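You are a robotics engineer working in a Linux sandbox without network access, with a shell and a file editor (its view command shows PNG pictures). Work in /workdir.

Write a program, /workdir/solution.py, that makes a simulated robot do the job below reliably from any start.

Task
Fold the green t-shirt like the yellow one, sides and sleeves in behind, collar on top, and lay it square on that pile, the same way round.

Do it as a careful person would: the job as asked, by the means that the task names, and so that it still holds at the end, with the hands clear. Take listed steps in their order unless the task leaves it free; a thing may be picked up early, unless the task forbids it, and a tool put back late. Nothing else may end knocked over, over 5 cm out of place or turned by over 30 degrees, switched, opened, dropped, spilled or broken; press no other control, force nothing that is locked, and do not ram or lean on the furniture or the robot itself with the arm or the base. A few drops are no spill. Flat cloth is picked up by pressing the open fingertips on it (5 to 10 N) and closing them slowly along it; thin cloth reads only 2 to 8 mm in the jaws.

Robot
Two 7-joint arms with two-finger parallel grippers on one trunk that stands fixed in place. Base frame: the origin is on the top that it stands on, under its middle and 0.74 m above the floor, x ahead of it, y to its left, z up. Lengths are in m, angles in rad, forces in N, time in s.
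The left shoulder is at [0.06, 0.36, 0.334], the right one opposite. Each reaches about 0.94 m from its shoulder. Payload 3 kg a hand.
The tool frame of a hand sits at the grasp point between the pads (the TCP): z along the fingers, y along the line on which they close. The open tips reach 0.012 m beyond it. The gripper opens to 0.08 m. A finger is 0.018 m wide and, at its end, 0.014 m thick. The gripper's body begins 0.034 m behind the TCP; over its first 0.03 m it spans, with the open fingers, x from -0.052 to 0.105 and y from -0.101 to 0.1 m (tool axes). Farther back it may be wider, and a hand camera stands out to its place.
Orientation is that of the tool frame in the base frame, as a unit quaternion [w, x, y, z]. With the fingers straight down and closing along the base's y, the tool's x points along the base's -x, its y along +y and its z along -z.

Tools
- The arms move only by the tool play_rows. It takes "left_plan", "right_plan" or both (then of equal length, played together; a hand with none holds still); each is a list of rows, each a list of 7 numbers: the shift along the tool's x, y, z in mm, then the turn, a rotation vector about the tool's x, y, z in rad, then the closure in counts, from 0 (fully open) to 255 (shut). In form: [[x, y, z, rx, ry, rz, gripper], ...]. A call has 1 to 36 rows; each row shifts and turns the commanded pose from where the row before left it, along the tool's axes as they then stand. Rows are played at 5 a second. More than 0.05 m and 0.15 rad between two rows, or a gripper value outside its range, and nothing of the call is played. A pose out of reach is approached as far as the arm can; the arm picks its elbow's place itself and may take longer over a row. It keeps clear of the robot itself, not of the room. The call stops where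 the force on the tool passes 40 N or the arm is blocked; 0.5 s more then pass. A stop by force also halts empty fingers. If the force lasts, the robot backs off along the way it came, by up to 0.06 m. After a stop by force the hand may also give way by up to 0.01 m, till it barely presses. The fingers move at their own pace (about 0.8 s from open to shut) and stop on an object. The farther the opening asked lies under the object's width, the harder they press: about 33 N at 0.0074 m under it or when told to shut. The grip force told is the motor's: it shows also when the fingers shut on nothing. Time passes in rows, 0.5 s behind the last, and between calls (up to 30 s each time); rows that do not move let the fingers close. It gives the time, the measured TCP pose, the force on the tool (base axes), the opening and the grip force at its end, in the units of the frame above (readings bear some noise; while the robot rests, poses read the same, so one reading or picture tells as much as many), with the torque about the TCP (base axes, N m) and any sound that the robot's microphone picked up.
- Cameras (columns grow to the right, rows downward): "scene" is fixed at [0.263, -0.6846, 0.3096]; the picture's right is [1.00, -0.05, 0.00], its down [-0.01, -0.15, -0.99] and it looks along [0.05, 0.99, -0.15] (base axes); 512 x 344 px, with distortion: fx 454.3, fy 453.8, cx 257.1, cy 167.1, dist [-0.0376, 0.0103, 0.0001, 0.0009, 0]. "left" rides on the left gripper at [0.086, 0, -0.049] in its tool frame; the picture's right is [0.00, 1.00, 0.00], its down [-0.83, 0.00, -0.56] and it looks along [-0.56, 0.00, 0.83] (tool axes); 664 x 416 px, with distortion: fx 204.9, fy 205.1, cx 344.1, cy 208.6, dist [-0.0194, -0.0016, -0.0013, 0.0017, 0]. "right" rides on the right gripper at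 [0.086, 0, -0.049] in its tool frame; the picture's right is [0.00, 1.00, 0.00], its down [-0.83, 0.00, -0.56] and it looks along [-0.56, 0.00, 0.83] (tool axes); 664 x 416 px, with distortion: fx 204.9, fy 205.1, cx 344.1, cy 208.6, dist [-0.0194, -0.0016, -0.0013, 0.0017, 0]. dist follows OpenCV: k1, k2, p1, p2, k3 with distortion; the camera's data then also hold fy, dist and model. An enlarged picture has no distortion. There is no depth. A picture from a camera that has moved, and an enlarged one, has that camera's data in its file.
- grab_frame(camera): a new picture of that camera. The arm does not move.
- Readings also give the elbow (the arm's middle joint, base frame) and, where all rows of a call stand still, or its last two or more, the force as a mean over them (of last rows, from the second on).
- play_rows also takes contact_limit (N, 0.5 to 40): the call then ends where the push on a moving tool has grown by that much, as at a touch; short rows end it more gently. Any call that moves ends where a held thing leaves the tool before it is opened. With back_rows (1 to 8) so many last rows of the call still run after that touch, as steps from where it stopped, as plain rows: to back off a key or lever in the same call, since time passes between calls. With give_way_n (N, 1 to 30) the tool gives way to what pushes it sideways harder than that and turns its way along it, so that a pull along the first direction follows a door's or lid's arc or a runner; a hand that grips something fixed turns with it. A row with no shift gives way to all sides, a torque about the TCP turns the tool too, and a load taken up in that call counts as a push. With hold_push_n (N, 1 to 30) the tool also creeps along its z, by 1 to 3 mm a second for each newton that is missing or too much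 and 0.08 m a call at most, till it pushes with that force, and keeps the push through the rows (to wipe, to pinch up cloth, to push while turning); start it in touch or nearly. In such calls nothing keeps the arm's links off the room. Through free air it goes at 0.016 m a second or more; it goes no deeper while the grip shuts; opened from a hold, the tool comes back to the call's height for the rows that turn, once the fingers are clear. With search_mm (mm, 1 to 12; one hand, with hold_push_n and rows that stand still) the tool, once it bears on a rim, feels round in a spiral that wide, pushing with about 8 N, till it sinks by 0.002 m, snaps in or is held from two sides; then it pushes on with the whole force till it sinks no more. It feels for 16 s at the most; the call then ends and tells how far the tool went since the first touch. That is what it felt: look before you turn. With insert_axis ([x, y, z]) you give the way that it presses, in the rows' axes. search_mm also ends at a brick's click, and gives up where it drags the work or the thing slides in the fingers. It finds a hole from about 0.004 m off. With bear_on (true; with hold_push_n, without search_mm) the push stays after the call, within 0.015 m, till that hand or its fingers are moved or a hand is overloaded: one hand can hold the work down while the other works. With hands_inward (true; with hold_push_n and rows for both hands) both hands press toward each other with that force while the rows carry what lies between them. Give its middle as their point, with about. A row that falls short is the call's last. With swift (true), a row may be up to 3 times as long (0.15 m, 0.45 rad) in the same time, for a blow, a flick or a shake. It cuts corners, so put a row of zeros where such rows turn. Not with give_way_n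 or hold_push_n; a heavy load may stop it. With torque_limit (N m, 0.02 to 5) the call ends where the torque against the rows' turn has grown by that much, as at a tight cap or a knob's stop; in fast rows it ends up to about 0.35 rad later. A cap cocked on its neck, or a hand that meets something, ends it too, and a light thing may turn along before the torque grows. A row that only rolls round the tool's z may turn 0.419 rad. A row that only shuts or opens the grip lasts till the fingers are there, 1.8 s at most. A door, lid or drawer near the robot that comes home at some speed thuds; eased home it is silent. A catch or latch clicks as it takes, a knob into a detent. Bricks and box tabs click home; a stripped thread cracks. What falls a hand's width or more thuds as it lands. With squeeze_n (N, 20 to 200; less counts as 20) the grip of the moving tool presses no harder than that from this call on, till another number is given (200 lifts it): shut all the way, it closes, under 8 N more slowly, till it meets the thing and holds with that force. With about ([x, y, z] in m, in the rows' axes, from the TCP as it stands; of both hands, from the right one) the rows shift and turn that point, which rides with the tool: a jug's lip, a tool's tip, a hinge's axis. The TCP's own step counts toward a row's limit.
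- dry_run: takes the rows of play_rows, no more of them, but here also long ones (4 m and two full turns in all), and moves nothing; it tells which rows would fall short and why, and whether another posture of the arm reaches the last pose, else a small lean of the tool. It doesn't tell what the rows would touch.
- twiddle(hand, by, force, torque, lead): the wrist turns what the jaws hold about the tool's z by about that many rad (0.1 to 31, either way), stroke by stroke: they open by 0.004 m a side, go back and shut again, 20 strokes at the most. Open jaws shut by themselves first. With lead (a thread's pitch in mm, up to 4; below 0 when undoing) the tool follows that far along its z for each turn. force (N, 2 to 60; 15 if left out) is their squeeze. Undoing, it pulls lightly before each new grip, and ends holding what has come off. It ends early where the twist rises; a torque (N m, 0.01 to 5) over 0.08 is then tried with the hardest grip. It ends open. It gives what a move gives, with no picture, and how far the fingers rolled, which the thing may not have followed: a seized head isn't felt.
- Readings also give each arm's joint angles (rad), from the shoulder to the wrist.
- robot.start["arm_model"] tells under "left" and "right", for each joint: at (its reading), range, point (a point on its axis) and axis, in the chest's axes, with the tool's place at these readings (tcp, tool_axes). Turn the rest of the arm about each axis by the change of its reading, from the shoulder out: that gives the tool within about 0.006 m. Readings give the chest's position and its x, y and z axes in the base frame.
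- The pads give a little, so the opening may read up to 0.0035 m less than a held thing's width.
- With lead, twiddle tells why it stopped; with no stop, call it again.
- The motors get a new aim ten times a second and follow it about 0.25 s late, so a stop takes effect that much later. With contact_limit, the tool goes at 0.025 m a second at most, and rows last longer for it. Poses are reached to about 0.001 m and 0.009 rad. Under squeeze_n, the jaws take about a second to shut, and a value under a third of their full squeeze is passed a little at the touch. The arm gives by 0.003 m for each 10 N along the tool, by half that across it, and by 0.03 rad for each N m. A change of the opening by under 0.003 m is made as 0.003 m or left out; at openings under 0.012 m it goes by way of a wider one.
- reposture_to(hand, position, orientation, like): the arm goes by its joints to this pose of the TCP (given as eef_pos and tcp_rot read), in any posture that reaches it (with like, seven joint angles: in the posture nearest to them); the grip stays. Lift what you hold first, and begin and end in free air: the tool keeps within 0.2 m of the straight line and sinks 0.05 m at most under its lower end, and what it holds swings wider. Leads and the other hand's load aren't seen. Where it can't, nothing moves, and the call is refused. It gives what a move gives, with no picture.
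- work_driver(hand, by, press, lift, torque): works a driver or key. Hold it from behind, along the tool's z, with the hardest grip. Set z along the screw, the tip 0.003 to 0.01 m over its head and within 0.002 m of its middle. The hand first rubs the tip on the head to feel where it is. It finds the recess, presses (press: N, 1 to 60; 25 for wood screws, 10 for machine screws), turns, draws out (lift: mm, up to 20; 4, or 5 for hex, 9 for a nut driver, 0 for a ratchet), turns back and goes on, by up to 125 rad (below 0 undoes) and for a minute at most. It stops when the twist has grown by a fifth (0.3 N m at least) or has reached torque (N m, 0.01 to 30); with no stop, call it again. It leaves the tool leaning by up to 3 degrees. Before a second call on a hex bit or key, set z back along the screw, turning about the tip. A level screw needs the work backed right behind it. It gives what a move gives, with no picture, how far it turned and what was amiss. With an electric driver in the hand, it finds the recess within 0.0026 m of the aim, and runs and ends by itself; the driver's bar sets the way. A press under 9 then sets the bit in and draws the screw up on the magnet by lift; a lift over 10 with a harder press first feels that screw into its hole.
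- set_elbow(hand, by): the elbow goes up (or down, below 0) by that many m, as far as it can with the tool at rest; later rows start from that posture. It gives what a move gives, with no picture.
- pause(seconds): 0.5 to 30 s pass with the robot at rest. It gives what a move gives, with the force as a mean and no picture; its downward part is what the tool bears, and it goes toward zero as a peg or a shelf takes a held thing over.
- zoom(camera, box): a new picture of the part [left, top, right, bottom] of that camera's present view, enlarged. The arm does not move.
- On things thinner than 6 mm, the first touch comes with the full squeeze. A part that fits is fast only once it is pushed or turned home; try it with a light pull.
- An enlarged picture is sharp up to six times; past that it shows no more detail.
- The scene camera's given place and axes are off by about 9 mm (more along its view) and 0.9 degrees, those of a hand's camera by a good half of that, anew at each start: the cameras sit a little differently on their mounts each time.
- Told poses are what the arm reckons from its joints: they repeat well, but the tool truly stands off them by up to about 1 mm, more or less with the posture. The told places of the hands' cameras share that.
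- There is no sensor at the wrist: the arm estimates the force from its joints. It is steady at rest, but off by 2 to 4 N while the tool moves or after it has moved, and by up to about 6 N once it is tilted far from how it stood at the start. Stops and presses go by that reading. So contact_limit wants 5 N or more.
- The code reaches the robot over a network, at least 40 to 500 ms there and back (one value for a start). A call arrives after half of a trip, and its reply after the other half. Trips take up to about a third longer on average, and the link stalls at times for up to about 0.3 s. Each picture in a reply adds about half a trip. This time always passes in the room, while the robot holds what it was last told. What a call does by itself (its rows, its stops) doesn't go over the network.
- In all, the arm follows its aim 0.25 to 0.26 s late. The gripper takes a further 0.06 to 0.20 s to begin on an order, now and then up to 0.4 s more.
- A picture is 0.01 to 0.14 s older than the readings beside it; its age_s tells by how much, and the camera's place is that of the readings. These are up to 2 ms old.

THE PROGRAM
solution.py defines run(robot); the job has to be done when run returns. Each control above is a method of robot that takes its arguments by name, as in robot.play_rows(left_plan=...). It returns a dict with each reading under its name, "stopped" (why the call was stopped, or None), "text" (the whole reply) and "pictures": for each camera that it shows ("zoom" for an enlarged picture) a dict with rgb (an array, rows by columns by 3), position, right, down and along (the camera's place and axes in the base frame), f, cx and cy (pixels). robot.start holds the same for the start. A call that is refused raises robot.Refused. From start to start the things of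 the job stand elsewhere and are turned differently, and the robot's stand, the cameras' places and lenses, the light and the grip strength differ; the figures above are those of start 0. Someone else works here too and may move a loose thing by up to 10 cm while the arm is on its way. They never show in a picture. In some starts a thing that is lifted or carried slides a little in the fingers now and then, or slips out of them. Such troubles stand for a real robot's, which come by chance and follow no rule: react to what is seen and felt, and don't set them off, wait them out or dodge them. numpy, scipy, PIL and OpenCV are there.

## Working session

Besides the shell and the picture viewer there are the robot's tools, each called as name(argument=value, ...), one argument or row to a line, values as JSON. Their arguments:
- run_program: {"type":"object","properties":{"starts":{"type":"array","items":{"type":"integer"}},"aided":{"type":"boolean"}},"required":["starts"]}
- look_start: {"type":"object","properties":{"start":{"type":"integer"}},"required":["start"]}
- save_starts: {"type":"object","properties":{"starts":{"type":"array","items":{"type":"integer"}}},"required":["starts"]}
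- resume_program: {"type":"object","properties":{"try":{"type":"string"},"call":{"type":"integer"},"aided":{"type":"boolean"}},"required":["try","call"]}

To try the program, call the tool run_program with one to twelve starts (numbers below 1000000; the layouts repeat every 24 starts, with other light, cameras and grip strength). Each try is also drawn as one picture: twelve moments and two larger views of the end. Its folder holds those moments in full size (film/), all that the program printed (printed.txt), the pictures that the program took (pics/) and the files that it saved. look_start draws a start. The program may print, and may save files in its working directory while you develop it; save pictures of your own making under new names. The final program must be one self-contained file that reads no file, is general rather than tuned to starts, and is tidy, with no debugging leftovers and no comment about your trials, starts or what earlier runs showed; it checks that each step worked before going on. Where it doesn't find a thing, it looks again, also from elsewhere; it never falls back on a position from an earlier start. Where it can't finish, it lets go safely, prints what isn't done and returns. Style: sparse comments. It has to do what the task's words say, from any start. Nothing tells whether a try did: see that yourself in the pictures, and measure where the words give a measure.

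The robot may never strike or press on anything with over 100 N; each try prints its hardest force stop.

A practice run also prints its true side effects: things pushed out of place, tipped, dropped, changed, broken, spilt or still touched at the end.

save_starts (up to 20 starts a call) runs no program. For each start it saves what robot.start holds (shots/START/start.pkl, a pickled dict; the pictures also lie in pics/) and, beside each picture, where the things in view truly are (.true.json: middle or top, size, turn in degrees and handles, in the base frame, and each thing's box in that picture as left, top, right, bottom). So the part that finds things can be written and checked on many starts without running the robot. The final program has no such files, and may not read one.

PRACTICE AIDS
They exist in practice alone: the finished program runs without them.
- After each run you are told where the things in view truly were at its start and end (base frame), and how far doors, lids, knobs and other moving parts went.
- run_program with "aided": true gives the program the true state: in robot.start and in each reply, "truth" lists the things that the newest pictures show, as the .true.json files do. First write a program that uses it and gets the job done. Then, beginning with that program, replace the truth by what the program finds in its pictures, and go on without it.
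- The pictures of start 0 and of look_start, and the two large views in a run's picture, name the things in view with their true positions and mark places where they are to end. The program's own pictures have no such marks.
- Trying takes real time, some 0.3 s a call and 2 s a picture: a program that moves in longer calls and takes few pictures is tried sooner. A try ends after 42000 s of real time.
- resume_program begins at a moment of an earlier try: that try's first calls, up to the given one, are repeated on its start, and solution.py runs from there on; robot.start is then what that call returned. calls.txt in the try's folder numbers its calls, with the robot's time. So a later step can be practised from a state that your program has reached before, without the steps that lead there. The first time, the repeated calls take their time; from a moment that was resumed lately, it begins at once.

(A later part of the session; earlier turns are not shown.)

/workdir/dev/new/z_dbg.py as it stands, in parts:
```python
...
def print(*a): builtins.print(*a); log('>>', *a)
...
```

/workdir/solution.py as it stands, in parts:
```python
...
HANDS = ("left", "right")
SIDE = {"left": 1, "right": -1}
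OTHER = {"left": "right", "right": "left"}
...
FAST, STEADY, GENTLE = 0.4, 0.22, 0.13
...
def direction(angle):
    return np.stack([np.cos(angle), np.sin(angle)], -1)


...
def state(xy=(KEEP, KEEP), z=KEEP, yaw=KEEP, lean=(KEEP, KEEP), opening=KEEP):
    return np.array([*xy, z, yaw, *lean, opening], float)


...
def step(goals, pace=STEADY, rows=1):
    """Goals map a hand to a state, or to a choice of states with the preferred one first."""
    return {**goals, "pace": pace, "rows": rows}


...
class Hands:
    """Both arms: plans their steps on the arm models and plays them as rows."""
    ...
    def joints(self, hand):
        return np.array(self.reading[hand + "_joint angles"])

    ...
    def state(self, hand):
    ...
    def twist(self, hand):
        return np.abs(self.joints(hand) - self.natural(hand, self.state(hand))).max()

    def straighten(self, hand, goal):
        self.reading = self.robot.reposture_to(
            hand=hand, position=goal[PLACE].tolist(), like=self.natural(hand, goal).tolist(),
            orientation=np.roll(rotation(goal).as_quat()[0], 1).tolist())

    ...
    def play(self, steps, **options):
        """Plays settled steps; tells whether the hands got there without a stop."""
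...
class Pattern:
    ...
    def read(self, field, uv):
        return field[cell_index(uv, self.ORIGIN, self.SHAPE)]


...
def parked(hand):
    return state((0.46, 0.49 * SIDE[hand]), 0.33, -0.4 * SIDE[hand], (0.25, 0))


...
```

```bash
cd /workdir; grep -h -B1 '!!' runs/018_start*/log.txt | grep -v '^--' | grep -A0 -B1 -i 'short\|meet' | cut -c1-420 | awk '!s[substr($0,30,80)]++' | head -70
```

```text
  t=66.5 real=1714 play n=30 l:[ 0.382 -0.279  0.507] w=0.0034 F=[0.1 1.2 1. ] q=[0.6 0.3 0.5 1.4 0.1 1.1 0.6]
    !! ['left hand out of reach, approached as far as the arm can: row 15 (row 15: the arm would meet the other arm; short by 0.007 m and 0.035 rad)']
  t=122.3 real=3197 play n=30 l:[ 0.381 -0.276  0.506] w=0.0050 F=[-0.3  2.1  0.4] q=[0.6 0.3 0.5 1.4 0.1 1.1 0.6]
  t=181.1 real=4858 play n=36 l:[ 0.378 -0.27   0.502] w=0.0037 F=[0.2 1.4 0.8] q=[0.7 0.3 0.4 1.4 0.1 1.1 0.6]
    !! ['left hand out of reach, approached as far as the arm can: row 21 (row 21: the arm would meet the other arm; short by 0.017 m and 0.07 rad)']
  t=239.5 real=6162 play n=30 l:[ 0.379 -0.271  0.505] w=0.0068 F=[-1.8  0.7 -0.3] q=[0.7 0.3 0.4 1.4 0.1 1.1 0.6]
  t=295.4 real=7289 play n=30 l:[ 0.379 -0.264  0.503] w=0.0053 F=[0.1 0.7 0.8] q=[0.7 0.3 0.5 1.4 0.1 1.2 0.6]
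--
  t=220.3 real=5650 play n=16 l:[0.336 0.054 0.158] w=0.0498 F=[1.4 2.5 1.5] q=[-0.1 -0.1  0.9  2.6  0.2  0.7  0.7] r:[ 0.479 -0.027  0.131] w=0.0483 F=[-0.1 -1.4  0.1] q=[ 0.2  0.4  0.4  2.1  0.   1.  -2.5]
    !! ['left hand out of reach, approached as far as the arm can: row 13 (row 13: the arm would meet the other arm; short by 0.032 m and 0.035 rad)']
  t=232.0 real=5692 play n=16 l:[0.336 0.046 0.15 ] w=0.0498 F=[2.5 0.7 0.7] q=[-0.  -0.   0.9  2.6  0.2  0.6  0.7] r:[ 0.477 -0.03   0.13 ] w=0.0483 F=[-0.4  0.   0.4] q=[ 0.1  0.4  0.5  2.1 -0.   1.  -2.5]
  t=242.0 real=5724 play n=16 l:[0.336 0.045 0.148] w=0.0498 F=[ 1.4 -0.4  0.2] q=[-0.  -0.   0.9  2.6  0.2  0.6  0.7] r:[ 0.477 -0.029  0.131] w=0.0483 F=[-0.3 -0.8  0.1] q=[ 0.   0.5  0.6  2.1 -0.1  1.  -2.5]
  t=253.5 real=5759 play n=16 l:[0.335 0.041 0.141] w=0.0498 F=[0.7 0.7 0.6] q=[-0.   0.   0.8  2.6  0.1  0.6  0.8] r:[ 0.475 -0.027  0.132] w=0.0483 F=[-0.3  0.6 -0.3] q=[-0.   0.5  0.7  2.1 -0.1  1.  -2.5]
  t=264.2 real=5797 play n=16 l:[0.333 0.036 0.13 ] w=0.0498 F=[2.1 1.8 1.2] q=[0.  0.1 0.8 2.6 0.  0.5 0.8] r:[0.48  0.007 0.077] w=0.0483 F=[-1.8  1.1 -0.5] q=[ 0.2  0.6  0.5  1.9 -0.1  0.9 -2.4]
    !! ['left hand out of reach, approached as far as the arm can: row 14 (row 14: the arm would meet the other arm; short by 0.061 m and 0.087 rad)']
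  t=278.7 real=5844 play n=16 l:[0.335 0.04  0.14 ] w=0.0496 F=[2.7 2.2 0.7] q=[0.  0.  0.8 2.6 0.1 0.6 0.8] r:[ 0.476 -0.029  0.13 ] w=0.0492 F=[-0.4  0.2 -0.1] q=[ 0.   0.5  0.6  2.1 -0.1  1.  -2.5]
  t=289.4 real=5879 play n=16 l:[0.336 0.043 0.144] w=0.0496 F=[2.1 3.1 0.5] q=[0.1 0.  0.8 2.6 0.1 0.6 0.8] r:[ 0.476 -0.028  0.131] w=0.0492 F=[-1.4  0.1  0.5] q=[ 0.1  0.5  0.6  2.1 -0.1  1.  -2.5]
  t=300.4 real=5919 play n=16 l:[0.335 0.046 0.15 ] w=0.0498 F=[2.4 2.2 2. ] q=[ 0.1 -0.   0.8  2.6  0.2  0.6  0.7] r:[ 0.476 -0.028  0.129] w=0.0492 F=[-1.1 -1.6 -0.8] q=[-0.1  0.5  0.7  2.1 -0.2  1.  -2.4]
  t=199.2 real=4844 play n=16 l:[0.333 0.061 0.166] w=0.0500 F=[1.1 1.4 0.8] q=[ 0.2 -0.1  0.6  2.6  0.2  0.7  0.6] r:[ 0.469 -0.024  0.131] w=0.0510 F=[ 1.6 -2.5  0.9] q=[-0.   0.5  0.7  2.1 -0.1  1.  -2.4]
  t=211.9 real=4886 play n=16 l:[0.331 0.058 0.158] w=0.0499 F=[ 1.5 -0.1 -0.2] q=[ 0.2 -0.1  0.6  2.6  0.2  0.7  0.7] r:[ 0.471 -0.021  0.131] w=0.0510 F=[ 1.6 -1.6 -0.1] q=[-0.   0.5  0.7  2.1 -0.1  1.  -2.4]
  t=225.2 real=4923 play n=16 l:[0.331 0.062 0.164] w=0.0499 F=[1.1 0.7 1.3] q=[ 0.3 -0.1  0.5  2.6  0.2  0.7  0.6] r:[ 0.469 -0.025  0.13 ] w=0.0510 F=[ 0.7 -0.6  0.4] q=[ 0.1  0.4  0.6  2.1 -0.1  1.  -2.5]
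  t=237.2 real=4956 play n=16 l:[0.331 0.047 0.14 ] w=0.0499 F=[2.4 1.3 0.4] q=[0.3 0.  0.6 2.6 0.1 0.6 0.7] r:[ 0.469 -0.024  0.131] w=0.0510 F=[-1.  -0.9 -0.9] q=[-0.1  0.5  0.7  2.1 -0.2  1.  -2.4]
  t=249.6 real=4993 play n=16 l:[0.332 0.059 0.159] w=0.0499 F=[ 1.3 -0.7  0.3] q=[ 0.3 -0.1  0.5  2.6  0.2  0.7  0.7] r:[ 0.47  -0.023  0.131] w=0.0510 F=[ 2.3 -0.1 -0.2] q=[-0.1  0.5  0.8  2.1 -0.2  1.  -2.4]
  t=263.1 real=5029 play n=16 l:[0.332 0.062 0.167] w=0.0499 F=[ 1.5  1.4 -0.6] q=[ 0.3 -0.1  0.5  2.6  0.2  0.7  0.6] r:[ 0.47  -0.025  0.13 ] w=0.0510 F=[ 0.8 -1.6 -1.7] q=[ 0.1  0.4  0.6  2.1 -0.1  0.9 -2.5]
  t=274.9 real=5067 play n=16 l:[0.33  0.045 0.141] w=0.0499 F=[ 1.4  0.8 -0.3] q=[0.3 0.  0.5 2.6 0.1 0.6 0.7] r:[ 0.469 -0.025  0.132] w=0.0510 F=[1.3 0.6 0.4] q=[-0.1  0.5  0.7  2.1 -0.2  1.  -2.4]
  t=288.0 real=5108 play n=16 l:[0.333 0.061 0.159] w=0.0499 F=[ 1.   0.6 -0.9] q=[ 0.3 -0.1  0.5  2.6  0.2  0.7  0.6] r:[ 0.47  -0.023  0.131] w=0.0510 F=[ 1.4 -1.5  0.9] q=[-0.   0.5  0.7  2.1 -0.1  1.  -2.4]
  t=299.8 real=5143 play n=16 l:[0.332 0.058 0.159] w=0.0496 F=[1.7 0.8 1. ] q=[ 0.3 -0.1  0.5  2.6  0.2  0.7  0.7] r:[ 0.469 -0.022  0.131] w=0.0510 F=[ 0.  -1.2 -0.4] q=[-0.   0.5  0.7  2.1 -0.1  1.  -2.4]
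  t=311.6 real=5179 play n=16 l:[0.334 0.057 0.159] w=0.0495 F=[ 1.   2.6 -0.8] q=[ 0.3 -0.1  0.5  2.6  0.2  0.7  0.7] r:[ 0.469 -0.024  0.132] w=0.0510 F=[ 0.6 -1.  -0.4] q=[-0.   0.5  0.7  2.1 -0.1  1.  -2.4]
  t=228.8 real=6180 play n=36 l:[0.229 0.499 0.315] w=0.0059 F=[-0.5  2.5  2.8] q=[ 0.5 -0.9 -0.9  2.6 -0.4  2.  -1.5] r:[0.239 0.364 0.32 ] w=0.0042 F=[ 0.2  0.2 -0.5] q=[ 1.1  0.6  0.3  1.3 -0.2  1.2 -0.2]
    !! ['right hand out of reach, approached as far as the arm can: row 30 (row 30: the arm would meet the other arm; short by 0.008 m and 0.017 rad)']
  t=225.2 real=5532 play n=36 l:[0.226 0.598 0.305] w=0.0062 F=[ 0.3  0.3 -1.5] q=[ 0.1 -0.9 -0.9  2.6 -0.5  1.7 -1.9] r:[0.252 0.468 0.305] w=0.0068 F=[ 1.7 -0.2 -1.9] q=[ 1.3  0.8  0.1  1.2 -0.   0.6 -0.2]
    !! ['right hand out of reach, approached as far as the arm can: row 32 (row 32: the arm would meet the other arm; short by 0.019 m and 0.017 rad)']
  t=227.9 real=5613 play n=11 l:[0.387 0.603 0.137] w=0.0061 F=[ 0.3  1.7 -0.8] q=[ 1.2 -0.4 -1.8  2.5 -0.4  0.9 -1.8] r:[0.413 0.492 0.142] w=0.0068 F=[ 1.1 -1.5 -1.8] q=[ 1.1  1.5  0.2  0.4 -0.   0.4 -0.5]
    !! ['right hand out of reach, approached as far as the arm can: row 10 (row 10: the arm is stretched; short by 0.003 m and 0.0 rad)']
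  t=195.3 real=5019 play n=10 l:[ 0.186 -0.201  0.111] w=0.0400 F=[-0.6 -0.9  1.5] q=[ 1.1  0.4  0.2  2.1 -0.2  0.6  0.9] r:[ 0.49  -0.147  0.077] w=0.0398 F=[-1.1  0.   0.3] q=[ 0.4  0.3  0.1  2.5 -0.1  0.4 -0.6]
    !! ["left hand out of reach, approached as far as the arm can: row 8 (row 8: the arm would meet the robot's body; short by 0.052 m and 0.0 rad)"]
  t=198.7 real=5028 play n=6 l:[ 0.229 -0.18   0.204] w=0.0380 F=[-0.6  1.  -0.3] q=[1.  0.2 0.3 2.1 0.  0.8 0.8] r:[ 0.498 -0.204  0.161] w=0.0297 F=[-0.3 -0.1  0.3] q=[ 0.3  0.1  0.   2.5  0.   0.6 -0.7]
    !! ['left hand out of reach, approached as far as the arm can: row 1 (row 1: the arm would meet the other arm; short by 0.008 m and 0.017 rad)']
  t=205.6 real=5048 play n=10 l:[ 0.183 -0.198  0.108] w=0.0395 F=[-2.  -0.7 -0.3] q=[ 1.   0.4  0.4  2.1 -0.3  0.6  1. ] r:[ 0.49  -0.144  0.078] w=0.0408 F=[ 0.5 -1.4 -1. ] q=[ 0.3  0.3  0.1  2.5 -0.1  0.4 -0.6]
  t=209.1 real=5058 play n=6 l:[ 0.229 -0.176  0.206] w=0.0385 F=[-1.2 -1.9 -0.8] q=[ 0.8  0.2  0.4  2.1 -0.   0.8  0.8] r:[ 0.498 -0.201  0.162] w=0.0297 F=[ 0.5  0.9 -0.2] q=[ 0.3  0.1  0.1  2.5  0.   0.6 -0.7]
  t=216.8 real=5082 play n=10 l:[ 0.186 -0.198  0.108] w=0.0395 F=[-1.6 -0.3  0.9] q=[ 1.   0.4  0.4  2.1 -0.3  0.6  1. ] r:[ 0.49  -0.141  0.079] w=0.0408 F=[-0.8  0.   0.6] q=[ 0.4  0.3  0.1  2.4 -0.1  0.4 -0.7]
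  t=219.8 real=5092 play n=6 l:[ 0.231 -0.176  0.204] w=0.0385 F=[-4.   0.1  1.3] q=[ 0.8  0.2  0.4  2.1 -0.   0.8  0.8] r:[ 0.498 -0.199  0.162] w=0.0297 F=[-0.5 -0.9  0.3] q=[ 0.3  0.1  0.1  2.5  0.   0.6 -0.7]
  t=227.0 real=5113 play n=10 l:[ 0.185 -0.199  0.108] w=0.0400 F=[-0.9  0.2  0.6] q=[ 1.   0.4  0.4  2.1 -0.3  0.6  1. ] r:[ 0.491 -0.144  0.077] w=0.0410 F=[-1.3 -0.5  1. ] q=[ 0.3  0.3  0.1  2.4 -0.1  0.4 -0.6]
  t=230.1 real=5122 play n=6 l:[ 0.23  -0.178  0.205] w=0.0380 F=[-3.2 -0.7 -0.7] q=[ 0.8  0.2  0.4  2.1 -0.   0.8  0.8] r:[ 0.498 -0.202  0.161] w=0.0300 F=[-0.4  0.9 -0.3] q=[ 0.2  0.1  0.1  2.5  0.   0.6 -0.7]
  t=237.9 real=5145 play n=10 l:[ 0.186 -0.198  0.108] w=0.0400 F=[-0.5 -2.1 -1.1] q=[ 1.   0.4  0.4  2.1 -0.3  0.6  1. ] r:[ 0.49  -0.142  0.079] w=0.0403 F=[-1.  -0.3  0.6] q=[ 0.4  0.3  0.1  2.5 -0.1  0.4 -0.7]
  t=241.7 real=5157 play n=6 l:[ 0.23  -0.177  0.204] w=0.0380 F=[-1.8 -1.7  1.3] q=[ 0.8  0.2  0.4  2.1 -0.   0.8  0.8] r:[ 0.497 -0.199  0.163] w=0.0302 F=[-1.1  1.1 -1.3] q=[ 0.3  0.1  0.1  2.5  0.   0.6 -0.7]
  t=248.7 real=5179 play n=10 l:[ 0.185 -0.199  0.109] w=0.0400 F=[-0.4 -0.7  1.3] q=[ 1.   0.4  0.4  2.1 -0.3  0.6  1. ] r:[ 0.49  -0.147  0.076] w=0.0403 F=[-1.  -0.4  0.1] q=[ 0.3  0.3  0.1  2.4 -0.1  0.4 -0.6]
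  t=251.7 real=5189 play n=6 l:[ 0.23  -0.178  0.204] w=0.0380 F=[-4.3 -0.7  0.1] q=[ 0.8  0.2  0.4  2.1 -0.   0.8  0.8] r:[ 0.497 -0.204  0.161] w=0.0302 F=[0.1 1.1 0.4] q=[ 0.2  0.1  0.1  2.5  0.   0.6 -0.7]
  t=259.2 real=5213 play n=10 l:[ 0.184 -0.197  0.108] w=0.0400 F=[-0.9  0.  -0.8] q=[ 1.   0.4  0.4  2.1 -0.3  0.6  1. ] r:[ 0.489 -0.148  0.076] w=0.0395 F=[-1.5  0.  -0.1] q=[ 0.4  0.3  0.1  2.5 -0.1  0.4 -0.6]
  t=263.0 real=5223 play n=6 l:[ 0.229 -0.176  0.204] w=0.0380 F=[-3.1 -1.4  1.7] q=[ 0.8  0.2  0.4  2.1 -0.   0.8  0.8] r:[ 0.496 -0.204  0.16 ] w=0.0305 F=[-0.8 -0.3  0.8] q=[ 0.3  0.1  0.1  2.5  0.   0.6 -0.7]
  t=270.0 real=5246 play n=10 l:[ 0.184 -0.197  0.107] w=0.0395 F=[-0.7 -0.2 -1.6] q=[ 1.   0.4  0.4  2.1 -0.3  0.6  1. ] r:[ 0.49  -0.144  0.078] w=0.0395 F=[-0.8  1.1  0.1] q=[ 0.3  0.3  0.1  2.5 -0.1  0.4 -0.6]
  t=273.0 real=5256 play n=6 l:[ 0.229 -0.176  0.204] w=0.0385 F=[-3.1 -1.2  0.2] q=[ 0.8  0.2  0.4  2.1 -0.   0.8  0.8] r:[ 0.497 -0.201  0.162] w=0.0305 F=[-2.  -0.3 -0.5] q=[ 0.2  0.1  0.1  2.5  0.   0.6 -0.7]
  t=280.1 real=5279 play n=10 l:[ 0.186 -0.198  0.109] w=0.0395 F=[-0.2 -1.5 -0.4] q=[ 1.   0.4  0.4  2.1 -0.3  0.6  1. ] r:[ 0.49  -0.146  0.079] w=0.0405 F=[-2.5 -0.3  0.1] q=[ 0.4  0.3  0.1  2.5 -0.1  0.4 -0.6]
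```

```bash
cd /workdir; cat dev/build.sh; cat > dev/new/y_edge.py <<'E'


def run(robot):
    H = Hands(robot); rng = np.random.default_rng(START); out = []
    def note(kind, phase):
        r = H.reading
        out.append((kind, phase, {h: H.joints(h) for h in HANDS}, {h: H.state(h) for h in HANDS},
                    [l for l in r['text'].split('\n') if 'reach' in l or 'stop' in l]))
        pickle.dump((robot.start['arm_model'], robot.start['chest position'], out), open('edge.pkl', 'wb'))
    def go(kind, phase, goals, pace=FAST):
        H.play([step(goals, pace)]); note(kind, phase)
    for n in range(36):
        kind = ['cross', 'pile', 'cross', 'turn', 'pile', 'body'][n % 6]
        if kind == 'body':
            h = HANDS[rng.integers(2)]; o = OTHER[h]; y = rng.uniform(-0.2, 0.1) * SIDE[h]; z = rng.uniform(0.12, 0.3)
            yaw = rng.uniform(-2.2, 0.5) * SIDE[h]; lean = (rng.uniform(0, 0.6), rng.uniform(-0.3, 0.3))
            wide = {h: state((0.36, y), z, yaw, lean, 0.04), o: parked(o)}
            near = {h: state((0.05, y), z, yaw, lean, 0.04)}
        else:
            if kind == 'pile':
                c = np.array([rng.uniform(0.23, 0.42), rng.uniform(0.3, 0.52)]); turn = rng.uniform(-0.15, 0.15); z = 0.13 + 0.43 - c[0]
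                leans = {'left': (rng.uniform(0.1, 0.7), rng.uniform(-0.1, 0.5)), 'right': (rng.uniform(-0.3, 0.4), rng.uniform(-0.6, 0.1))}
            else:
                c = np.array([rng.uniform(0.38, 0.44), rng.uniform(-0.08, 0.05)]); z = rng.uniform(0.12, 0.16 if kind == 'cross' else 0.3)
                turn = rng.choice([-1, 1]) * (np.pi / 2 + rng.uniform(-0.15, 0.15) if kind == 'cross' else rng.uniform(0, 1.3))
                leans = {h: rng.uniform(-0.05, 0.45) * SIDE[h] * direction(turn + np.pi / 2) + rng.choice([0, 0, 0.2]) * np.array([0, SIDE[h]]) for h in HANDS}
            def at(half, dy=0):
                return {h: state(c + SIDE[h] * (half * direction(turn + np.pi / 2) + [0, dy]), z, turn - SIDE[h] * np.pi / 2, leans[h], 0.04) for h in HANDS}
            wide = at(0.07, 0.12); near = at(0.012)
            if kind == 'pile':
                wide['left'] = near['left'] = at(0.05)['left']; near['right'] = at(-0.02)['right']
        try:
            for h in HANDS:
                if H.twist(h) > 0.6: H.straighten(h, state((0.46, 0.3 * SIDE[h]), 0.33, -0.8 * SIDE[h], (0.2, 0)))
            go(kind, 'wide', wide)
            if kind in ('cross', 'turn'):
                go(kind, 'mid', at(0.1), STEADY)
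            go(kind, 'near', near, STEADY)
            go(kind, 'back', wide)
        except robot.Refused as e:
            out.append((kind, 'refused', None, None, [str(e)]))
    builtins.print(len(out), H.reading['time'], time.time() - _T0)
E
dev/build.sh z_dbg.py y_edge.py; tail -5 solution.py; python3 -c "import ast;ast.parse(open('/workdir/solution.py').read())"
```

```text
#!/bin/bash
cd /workdir/dev/new; cat a_arms.py b_see.py c_job.py "$@" > /workdir/solution.py
            go(kind, 'near', near, STEADY)
            go(kind, 'back', wide)
        except robot.Refused as e:
            out.append((kind, 'refused', None, None, [str(e)]))
    builtins.print(len(out), H.reading['time'], time.time() - _T0)
```

run_program(
  starts=[0,1,2,3,4,5,7,9,10,11,14,22],
  aided=true,
)

```text
start 0: the program ran to its end; ended at 166 s after 81 calls; force stops 7, the hardest at 63 N; side effects: none; picture: runs/019_start0/film.png
truly, at the start (base frame, m): green t-shirt middle [0.217, 0.018, 0.022], its own corners (two of the hem, then the upper outer ends) [[0.268, 0.04, 0.003], [0.212, 0.013, 0.002], [0.185, 0.081, 0.001], [0.258, -0.098, 0.002]], the middle of its top edge [0.17, -0.016, 0.002], 22% lying open; folded yellow t-shirt middle [0.319, 0.435, 0.031], turned 91.0 degrees; folded cream t-shirt middle [0.32, 0.443, 0.01], turned 89.0 degrees
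truly, at the end (base frame, m): green t-shirt middle [0.217, 0.018, 0.022], its own corners (two of the hem, then the upper outer ends) [[0.268, 0.04, 0.003], [0.212, 0.013, 0.002], [0.185, 0.081, 0.001], [0.258, -0.098, 0.002]], the middle of its top edge [0.17, -0.016, 0.002], 22% lying open; folded yellow t-shirt middle [0.319, 0.435, 0.031], turned 91.0 degrees; folded cream t-shirt middle [0.32, 0.443, 0.01], turned 89.0 degrees
71 157.1 590.0050356388092

start 1: the program ran to its end; ended at 359 s after 153 calls; force stops 16, the hardest at 66 N; side effects: none; picture: runs/019_start1/film.png
truly, at the start (base frame, m): green t-shirt middle [0.287, 0.081, 0.022], its own corners (two of the hem, then the upper outer ends) [[0.34, 0.098, 0.003], [0.282, 0.076, 0.002], [0.262, 0.147, 0.001], [0.315, -0.038, 0.002]], the middle of its top edge [0.236, 0.053, 0.002], 22% lying open; folded yellow t-shirt middle [0.319, 0.435, 0.031], turned 91.0 degrees; folded cream t-shirt middle [0.32, 0.443, 0.01], turned 89.0 degrees
truly, at the end (base frame, m): green t-shirt middle [0.287, 0.081, 0.022], its own corners (two of the hem, then the upper outer ends) [[0.34, 0.098, 0.003], [0.282, 0.076, 0.002], [0.262, 0.147, 0.001], [0.315, -0.038, 0.002]], the middle of its top edge [0.236, 0.053, 0.002], 22% lying open
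126 359.3 1349.481871843338

start 2: the program ran to its end; ended at 368 s after 150 calls; force stops 13, the hardest at 82 N; side effects: none; picture: runs/019_start2/film.png
truly, at the start (base frame, m): green t-shirt middle [0.321, 0.067, 0.022], its own corners (two of the hem, then the upper outer ends) [[0.362, 0.105, 0.003], [0.319, 0.06, 0.002], [0.271, 0.116, 0.001], [0.398, -0.029, 0.002]], the middle of its top edge [0.288, 0.02, 0.002], 22% lying open; folded yellow t-shirt middle [0.319, 0.435, 0.031], turned 91.0 degrees; folded cream t-shirt middle [0.32, 0.443, 0.01], turned 89.0 degrees
truly, at the end (base frame, m): green t-shirt middle [0.321, 0.067, 0.022], its own corners (two of the hem, then the upper outer ends) [[0.362, 0.105, 0.003], [0.319, 0.06, 0.002], [0.271, 0.116, 0.001], [0.398, -0.029, 0.002]], the middle of its top edge [0.288, 0.02, 0.002], 22% lying open
126 367.7 1473.6926763057709

start 3: the program ran to its end; ended at 293 s after 129 calls; force stops 11, the hardest at 62 N; side effects: none; picture: runs/019_start3/film.png
truly, at the start (base frame, m): green t-shirt middle [0.267, -0.006, 0.022], its own corners (two of the hem, then the upper outer ends) [[0.321, 0.008, 0.003], [0.262, -0.01, 0.002], [0.247, 0.061, 0.001], [0.289, -0.127, 0.001]], the middle of its top edge [0.216, -0.031, 0.002], 22% lying open; folded yellow t-shirt middle [0.319, 0.435, 0.031], turned 91.0 degrees; folded cream t-shirt middle [0.32, 0.443, 0.01], turned 89.0 degrees
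truly, at the end (base frame, m): green t-shirt middle [0.267, -0.006, 0.022], its own corners (two of the hem, then the upper outer ends) [[0.321, 0.008, 0.003], [0.262, -0.01, 0.002], [0.247, 0.061, 0.001], [0.289, -0.127, 0.001]], the middle of its top edge [0.216, -0.031, 0.002], 22% lying open; folded yellow t-shirt middle [0.319, 0.435, 0.031], turned 91.0 degrees; folded cream t-shirt middle [0.32, 0.443, 0.01], turned 89.0 degrees
106 291.9 1137.4150249958038

start 4: the program ran to its end; ended at 26 s after 42 calls; force stops 0; side effects: none; picture: runs/019_start4/film.png
truly, at the start (base frame, m): green t-shirt middle [0.274, 0.058, 0.022], its own corners (two of the hem, then the upper outer ends) [[0.329, 0.066, 0.003], [0.269, 0.054, 0.002], [0.26, 0.127, 0.001], [0.284, -0.064, 0.002]], the middle of its top edge [0.22, 0.038, 0.002], 22% lying open; folded yellow t-shirt middle [0.319, 0.435, 0.031], turned 91.0 degrees; folded cream t-shirt middle [0.32, 0.443, 0.01], turned 89.0 degrees
truly, at the end (base frame, m): green t-shirt middle [0.274, 0.058, 0.022], its own corners (two of the hem, then the upper outer ends) [[0.329, 0.066, 0.003], [0.269, 0.054, 0.002], [0.26, 0.127, 0.001], [0.284, -0.064, 0.002]], the middle of its top edge [0.22, 0.038, 0.002], 22% lying open; folded yellow t-shirt middle [0.319, 0.435, 0.031], turned 91.0 degrees; folded cream t-shirt middle [0.32, 0.443, 0.01], turned 89.0 degrees
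41 20.4 98.03609132766724

start 5: the program ran to its end; ended at 23 s after 42 calls; force stops 0; side effects: none; picture: runs/019_start5/film.png
truly, at the start (base frame, m): green t-shirt middle [0.297, 0.069, 0.022], its own corners (two of the hem, then the upper outer ends) [[0.344, 0.099, 0.003], [0.294, 0.063, 0.002], [0.256, 0.126, 0.001], [0.356, -0.039, 0.002]], the middle of its top edge [0.256, 0.028, 0.002], 22% lying open; folded yellow t-shirt middle [0.319, 0.435, 0.031], turned 91.0 degrees; folded cream t-shirt middle [0.32, 0.443, 0.01], turned 89.0 degrees
truly, at the end (base frame, m): green t-shirt middle [0.297, 0.069, 0.022], its own corners (two of the hem, then the upper outer ends) [[0.344, 0.099, 0.003], [0.294, 0.063, 0.002], [0.256, 0.126, 0.001], [0.356, -0.039, 0.002]], the middle of its top edge [0.256, 0.028, 0.002], 22% lying open; folded yellow t-shirt middle [0.319, 0.435, 0.031], turned 91.0 degrees; folded cream t-shirt middle [0.32, 0.443, 0.01], turned 89.0 degrees
41 18.4 89.12254691123962

start 7: the program ran to its end; ended at 51 s after 55 calls; force stops 2, the hardest at 66 N; side effects: none; picture: runs/019_start7/film.png
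truly, at the start (base frame, m): green t-shirt middle [0.251, 0.119, 0.022], its own corners (two of the hem, then the upper outer ends) [[0.301, 0.144, 0.003], [0.247, 0.113, 0.002], [0.216, 0.18, 0.001], [0.299, 0.006, 0.002]], the middle of its top edge [0.206, 0.083, 0.002], 22% lying open; folded yellow t-shirt middle [0.319, 0.535, 0.031], turned 91.0 degrees; folded cream t-shirt middle [0.319, 0.544, 0.01], turned 89.0 degrees
truly, at the end (base frame, m): green t-shirt middle [0.251, 0.119, 0.022], its own corners (two of the hem, then the upper outer ends) [[0.301, 0.144, 0.003], [0.247, 0.113, 0.002], [0.216, 0.18, 0.001], [0.299, 0.006, 0.002]], the middle of its top edge [0.206, 0.083, 0.002], 22% lying open; folded yellow t-shirt middle [0.319, 0.535, 0.031], turned 91.0 degrees; folded cream t-shirt middle [0.319, 0.544, 0.01], turned 89.0 degrees
51 47.8 189.39232563972473

start 9: the program ran to its end; ended at 370 s after 152 calls; force stops 14, the hardest at 68 N; side effects: pressed on workroom wally+ with the arm or base; picture: runs/019_start9/film.png
truly, at the start (base frame, m): green t-shirt middle [0.22, -0.069, 0.022], its own corners (two of the hem, then the upper outer ends) [[0.264, -0.035, 0.003], [0.217, -0.076, 0.002], [0.174, -0.016, 0.001], [0.288, -0.172, 0.002]], the middle of its top edge [0.183, -0.114, 0.002], 22% lying open
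truly, at the end (base frame, m): green t-shirt middle [0.22, -0.069, 0.022], its own corners (two of the hem, then the upper outer ends) [[0.264, -0.035, 0.003], [0.217, -0.076, 0.002], [0.174, -0.016, 0.001], [0.288, -0.172, 0.002]], the middle of its top edge [0.183, -0.114, 0.002], 22% lying open
126 369.7 1404.0737824440002

start 10: the program ran to its end; ended at 383 s after 149 calls; force stops 10, the hardest at 73 N; side effects: none; picture: runs/019_start10/film.png
truly, at the start (base frame, m): green t-shirt middle [0.273, 0.108, 0.022], its own corners (two of the hem, then the upper outer ends) [[0.319, 0.139, 0.003], [0.269, 0.101, 0.002], [0.23, 0.164, 0.001], [0.335, 0.002, 0.002]], the middle of its top edge [0.233, 0.066, 0.002], 22% lying open; folded yellow t-shirt middle [0.319, 0.435, 0.031], turned 91.0 degrees; folded cream t-shirt middle [0.32, 0.443, 0.01], turned 89.0 degrees
truly, at the end (base frame, m): green t-shirt middle [0.273, 0.108, 0.022], its own corners (two of the hem, then the upper outer ends) [[0.319, 0.139, 0.003], [0.269, 0.101, 0.002], [0.23, 0.164, 0.001], [0.335, 0.002, 0.002]], the middle of its top edge [0.233, 0.066, 0.002], 22% lying open; folded yellow t-shirt middle [0.319, 0.435, 0.031], turned 91.0 degrees; folded cream t-shirt middle [0.32, 0.443, 0.01], turned 89.0 degrees
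124 382.9 1561.6309731006622

start 11: the program ran to its end; ended at 268 s after 111 calls; force stops 9, the hardest at 69 N; side effects: none; picture: runs/019_start11/film.png
truly, at the start (base frame, m): green t-shirt middle [0.323, -0.104, 0.022], its own corners (two of the hem, then the upper outer ends) [[0.376, -0.086, 0.003], [0.319, -0.11, 0.002], [0.296, -0.04, 0.001], [0.356, -0.223, 0.001]], the middle of its top edge [0.274, -0.135, 0.002], 22% lying open
truly, at the end (base frame, m): green t-shirt middle [0.323, -0.104, 0.022], its own corners (two of the hem, then the upper outer ends) [[0.376, -0.086, 0.003], [0.319, -0.11, 0.002], [0.296, -0.04, 0.001], [0.356, -0.223, 0.001]], the middle of its top edge [0.274, -0.135, 0.002], 22% lying open; folded yellow t-shirt middle [0.319, 0.335, 0.031], turned 91.0 degrees; folded cream t-shirt middle [0.32, 0.344, 0.01], turned 89.0 degrees
94 261.9 1059.9587106704712

start 14: the program ran to its end; ended at 85 s after 61 calls; force stops 3, the hardest at 63 N; side effects: none; picture: runs/019_start14/film.png
truly, at the start (base frame, m): green t-shirt middle [0.294, 0.079, 0.022], its own corners (two of the hem, then the upper outer ends) [[0.341, 0.108, 0.003], [0.291, 0.073, 0.002], [0.253, 0.136, 0.001], [0.352, -0.03, 0.002]], the middle of its top edge [0.253, 0.038, 0.002], 22% lying open; folded yellow t-shirt middle [0.319, 0.435, 0.031], turned 91.0 degrees; folded cream t-shirt middle [0.32, 0.443, 0.01], turned 89.0 degrees
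truly, at the end (base frame, m): green t-shirt middle [0.294, 0.079, 0.022], its own corners (two of the hem, then the upper outer ends) [[0.341, 0.108, 0.003], [0.291, 0.073, 0.002], [0.253, 0.136, 0.001], [0.352, -0.03, 0.002]], the middle of its top edge [0.253, 0.038, 0.002], 22% lying open; folded yellow t-shirt middle [0.319, 0.435, 0.031], turned 91.0 degrees; folded cream t-shirt middle [0.32, 0.443, 0.01], turned 89.0 degrees
56 79.6 290.43655943870544

start 22: the program ran to its end; ended at 99 s after 68 calls; force stops 4, the hardest at 52 N; side effects: pressed on workroom wally+ with the arm or base; picture: runs/019_start22/film.png
truly, at the start (base frame, m): green t-shirt middle [0.281, 0.091, 0.022], its own corners (two of the hem, then the upper outer ends) [[0.335, 0.105, 0.003], [0.276, 0.086, 0.002], [0.26, 0.158, 0.001], [0.303, -0.03, 0.002]], the middle of its top edge [0.23, 0.065, 0.002], 22% lying open; folded yellow t-shirt middle [0.319, 0.435, 0.031], turned 91.0 degrees; folded cream t-shirt middle [0.32, 0.443, 0.01], turned 89.0 degrees
truly, at the end (base frame, m): green t-shirt middle [0.281, 0.091, 0.022], its own corners (two of the hem, then the upper outer ends) [[0.335, 0.105, 0.003], [0.276, 0.086, 0.002], [0.26, 0.158, 0.001], [0.303, -0.03, 0.002]], the middle of its top edge [0.23, 0.065, 0.002], 22% lying open; folded yellow t-shirt middle [0.319, 0.435, 0.031], turned 91.0 degrees; folded cream t-shirt middle [0.32, 0.443, 0.01], turned 89.0 degrees
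64 96.9 346.18512654304504
```

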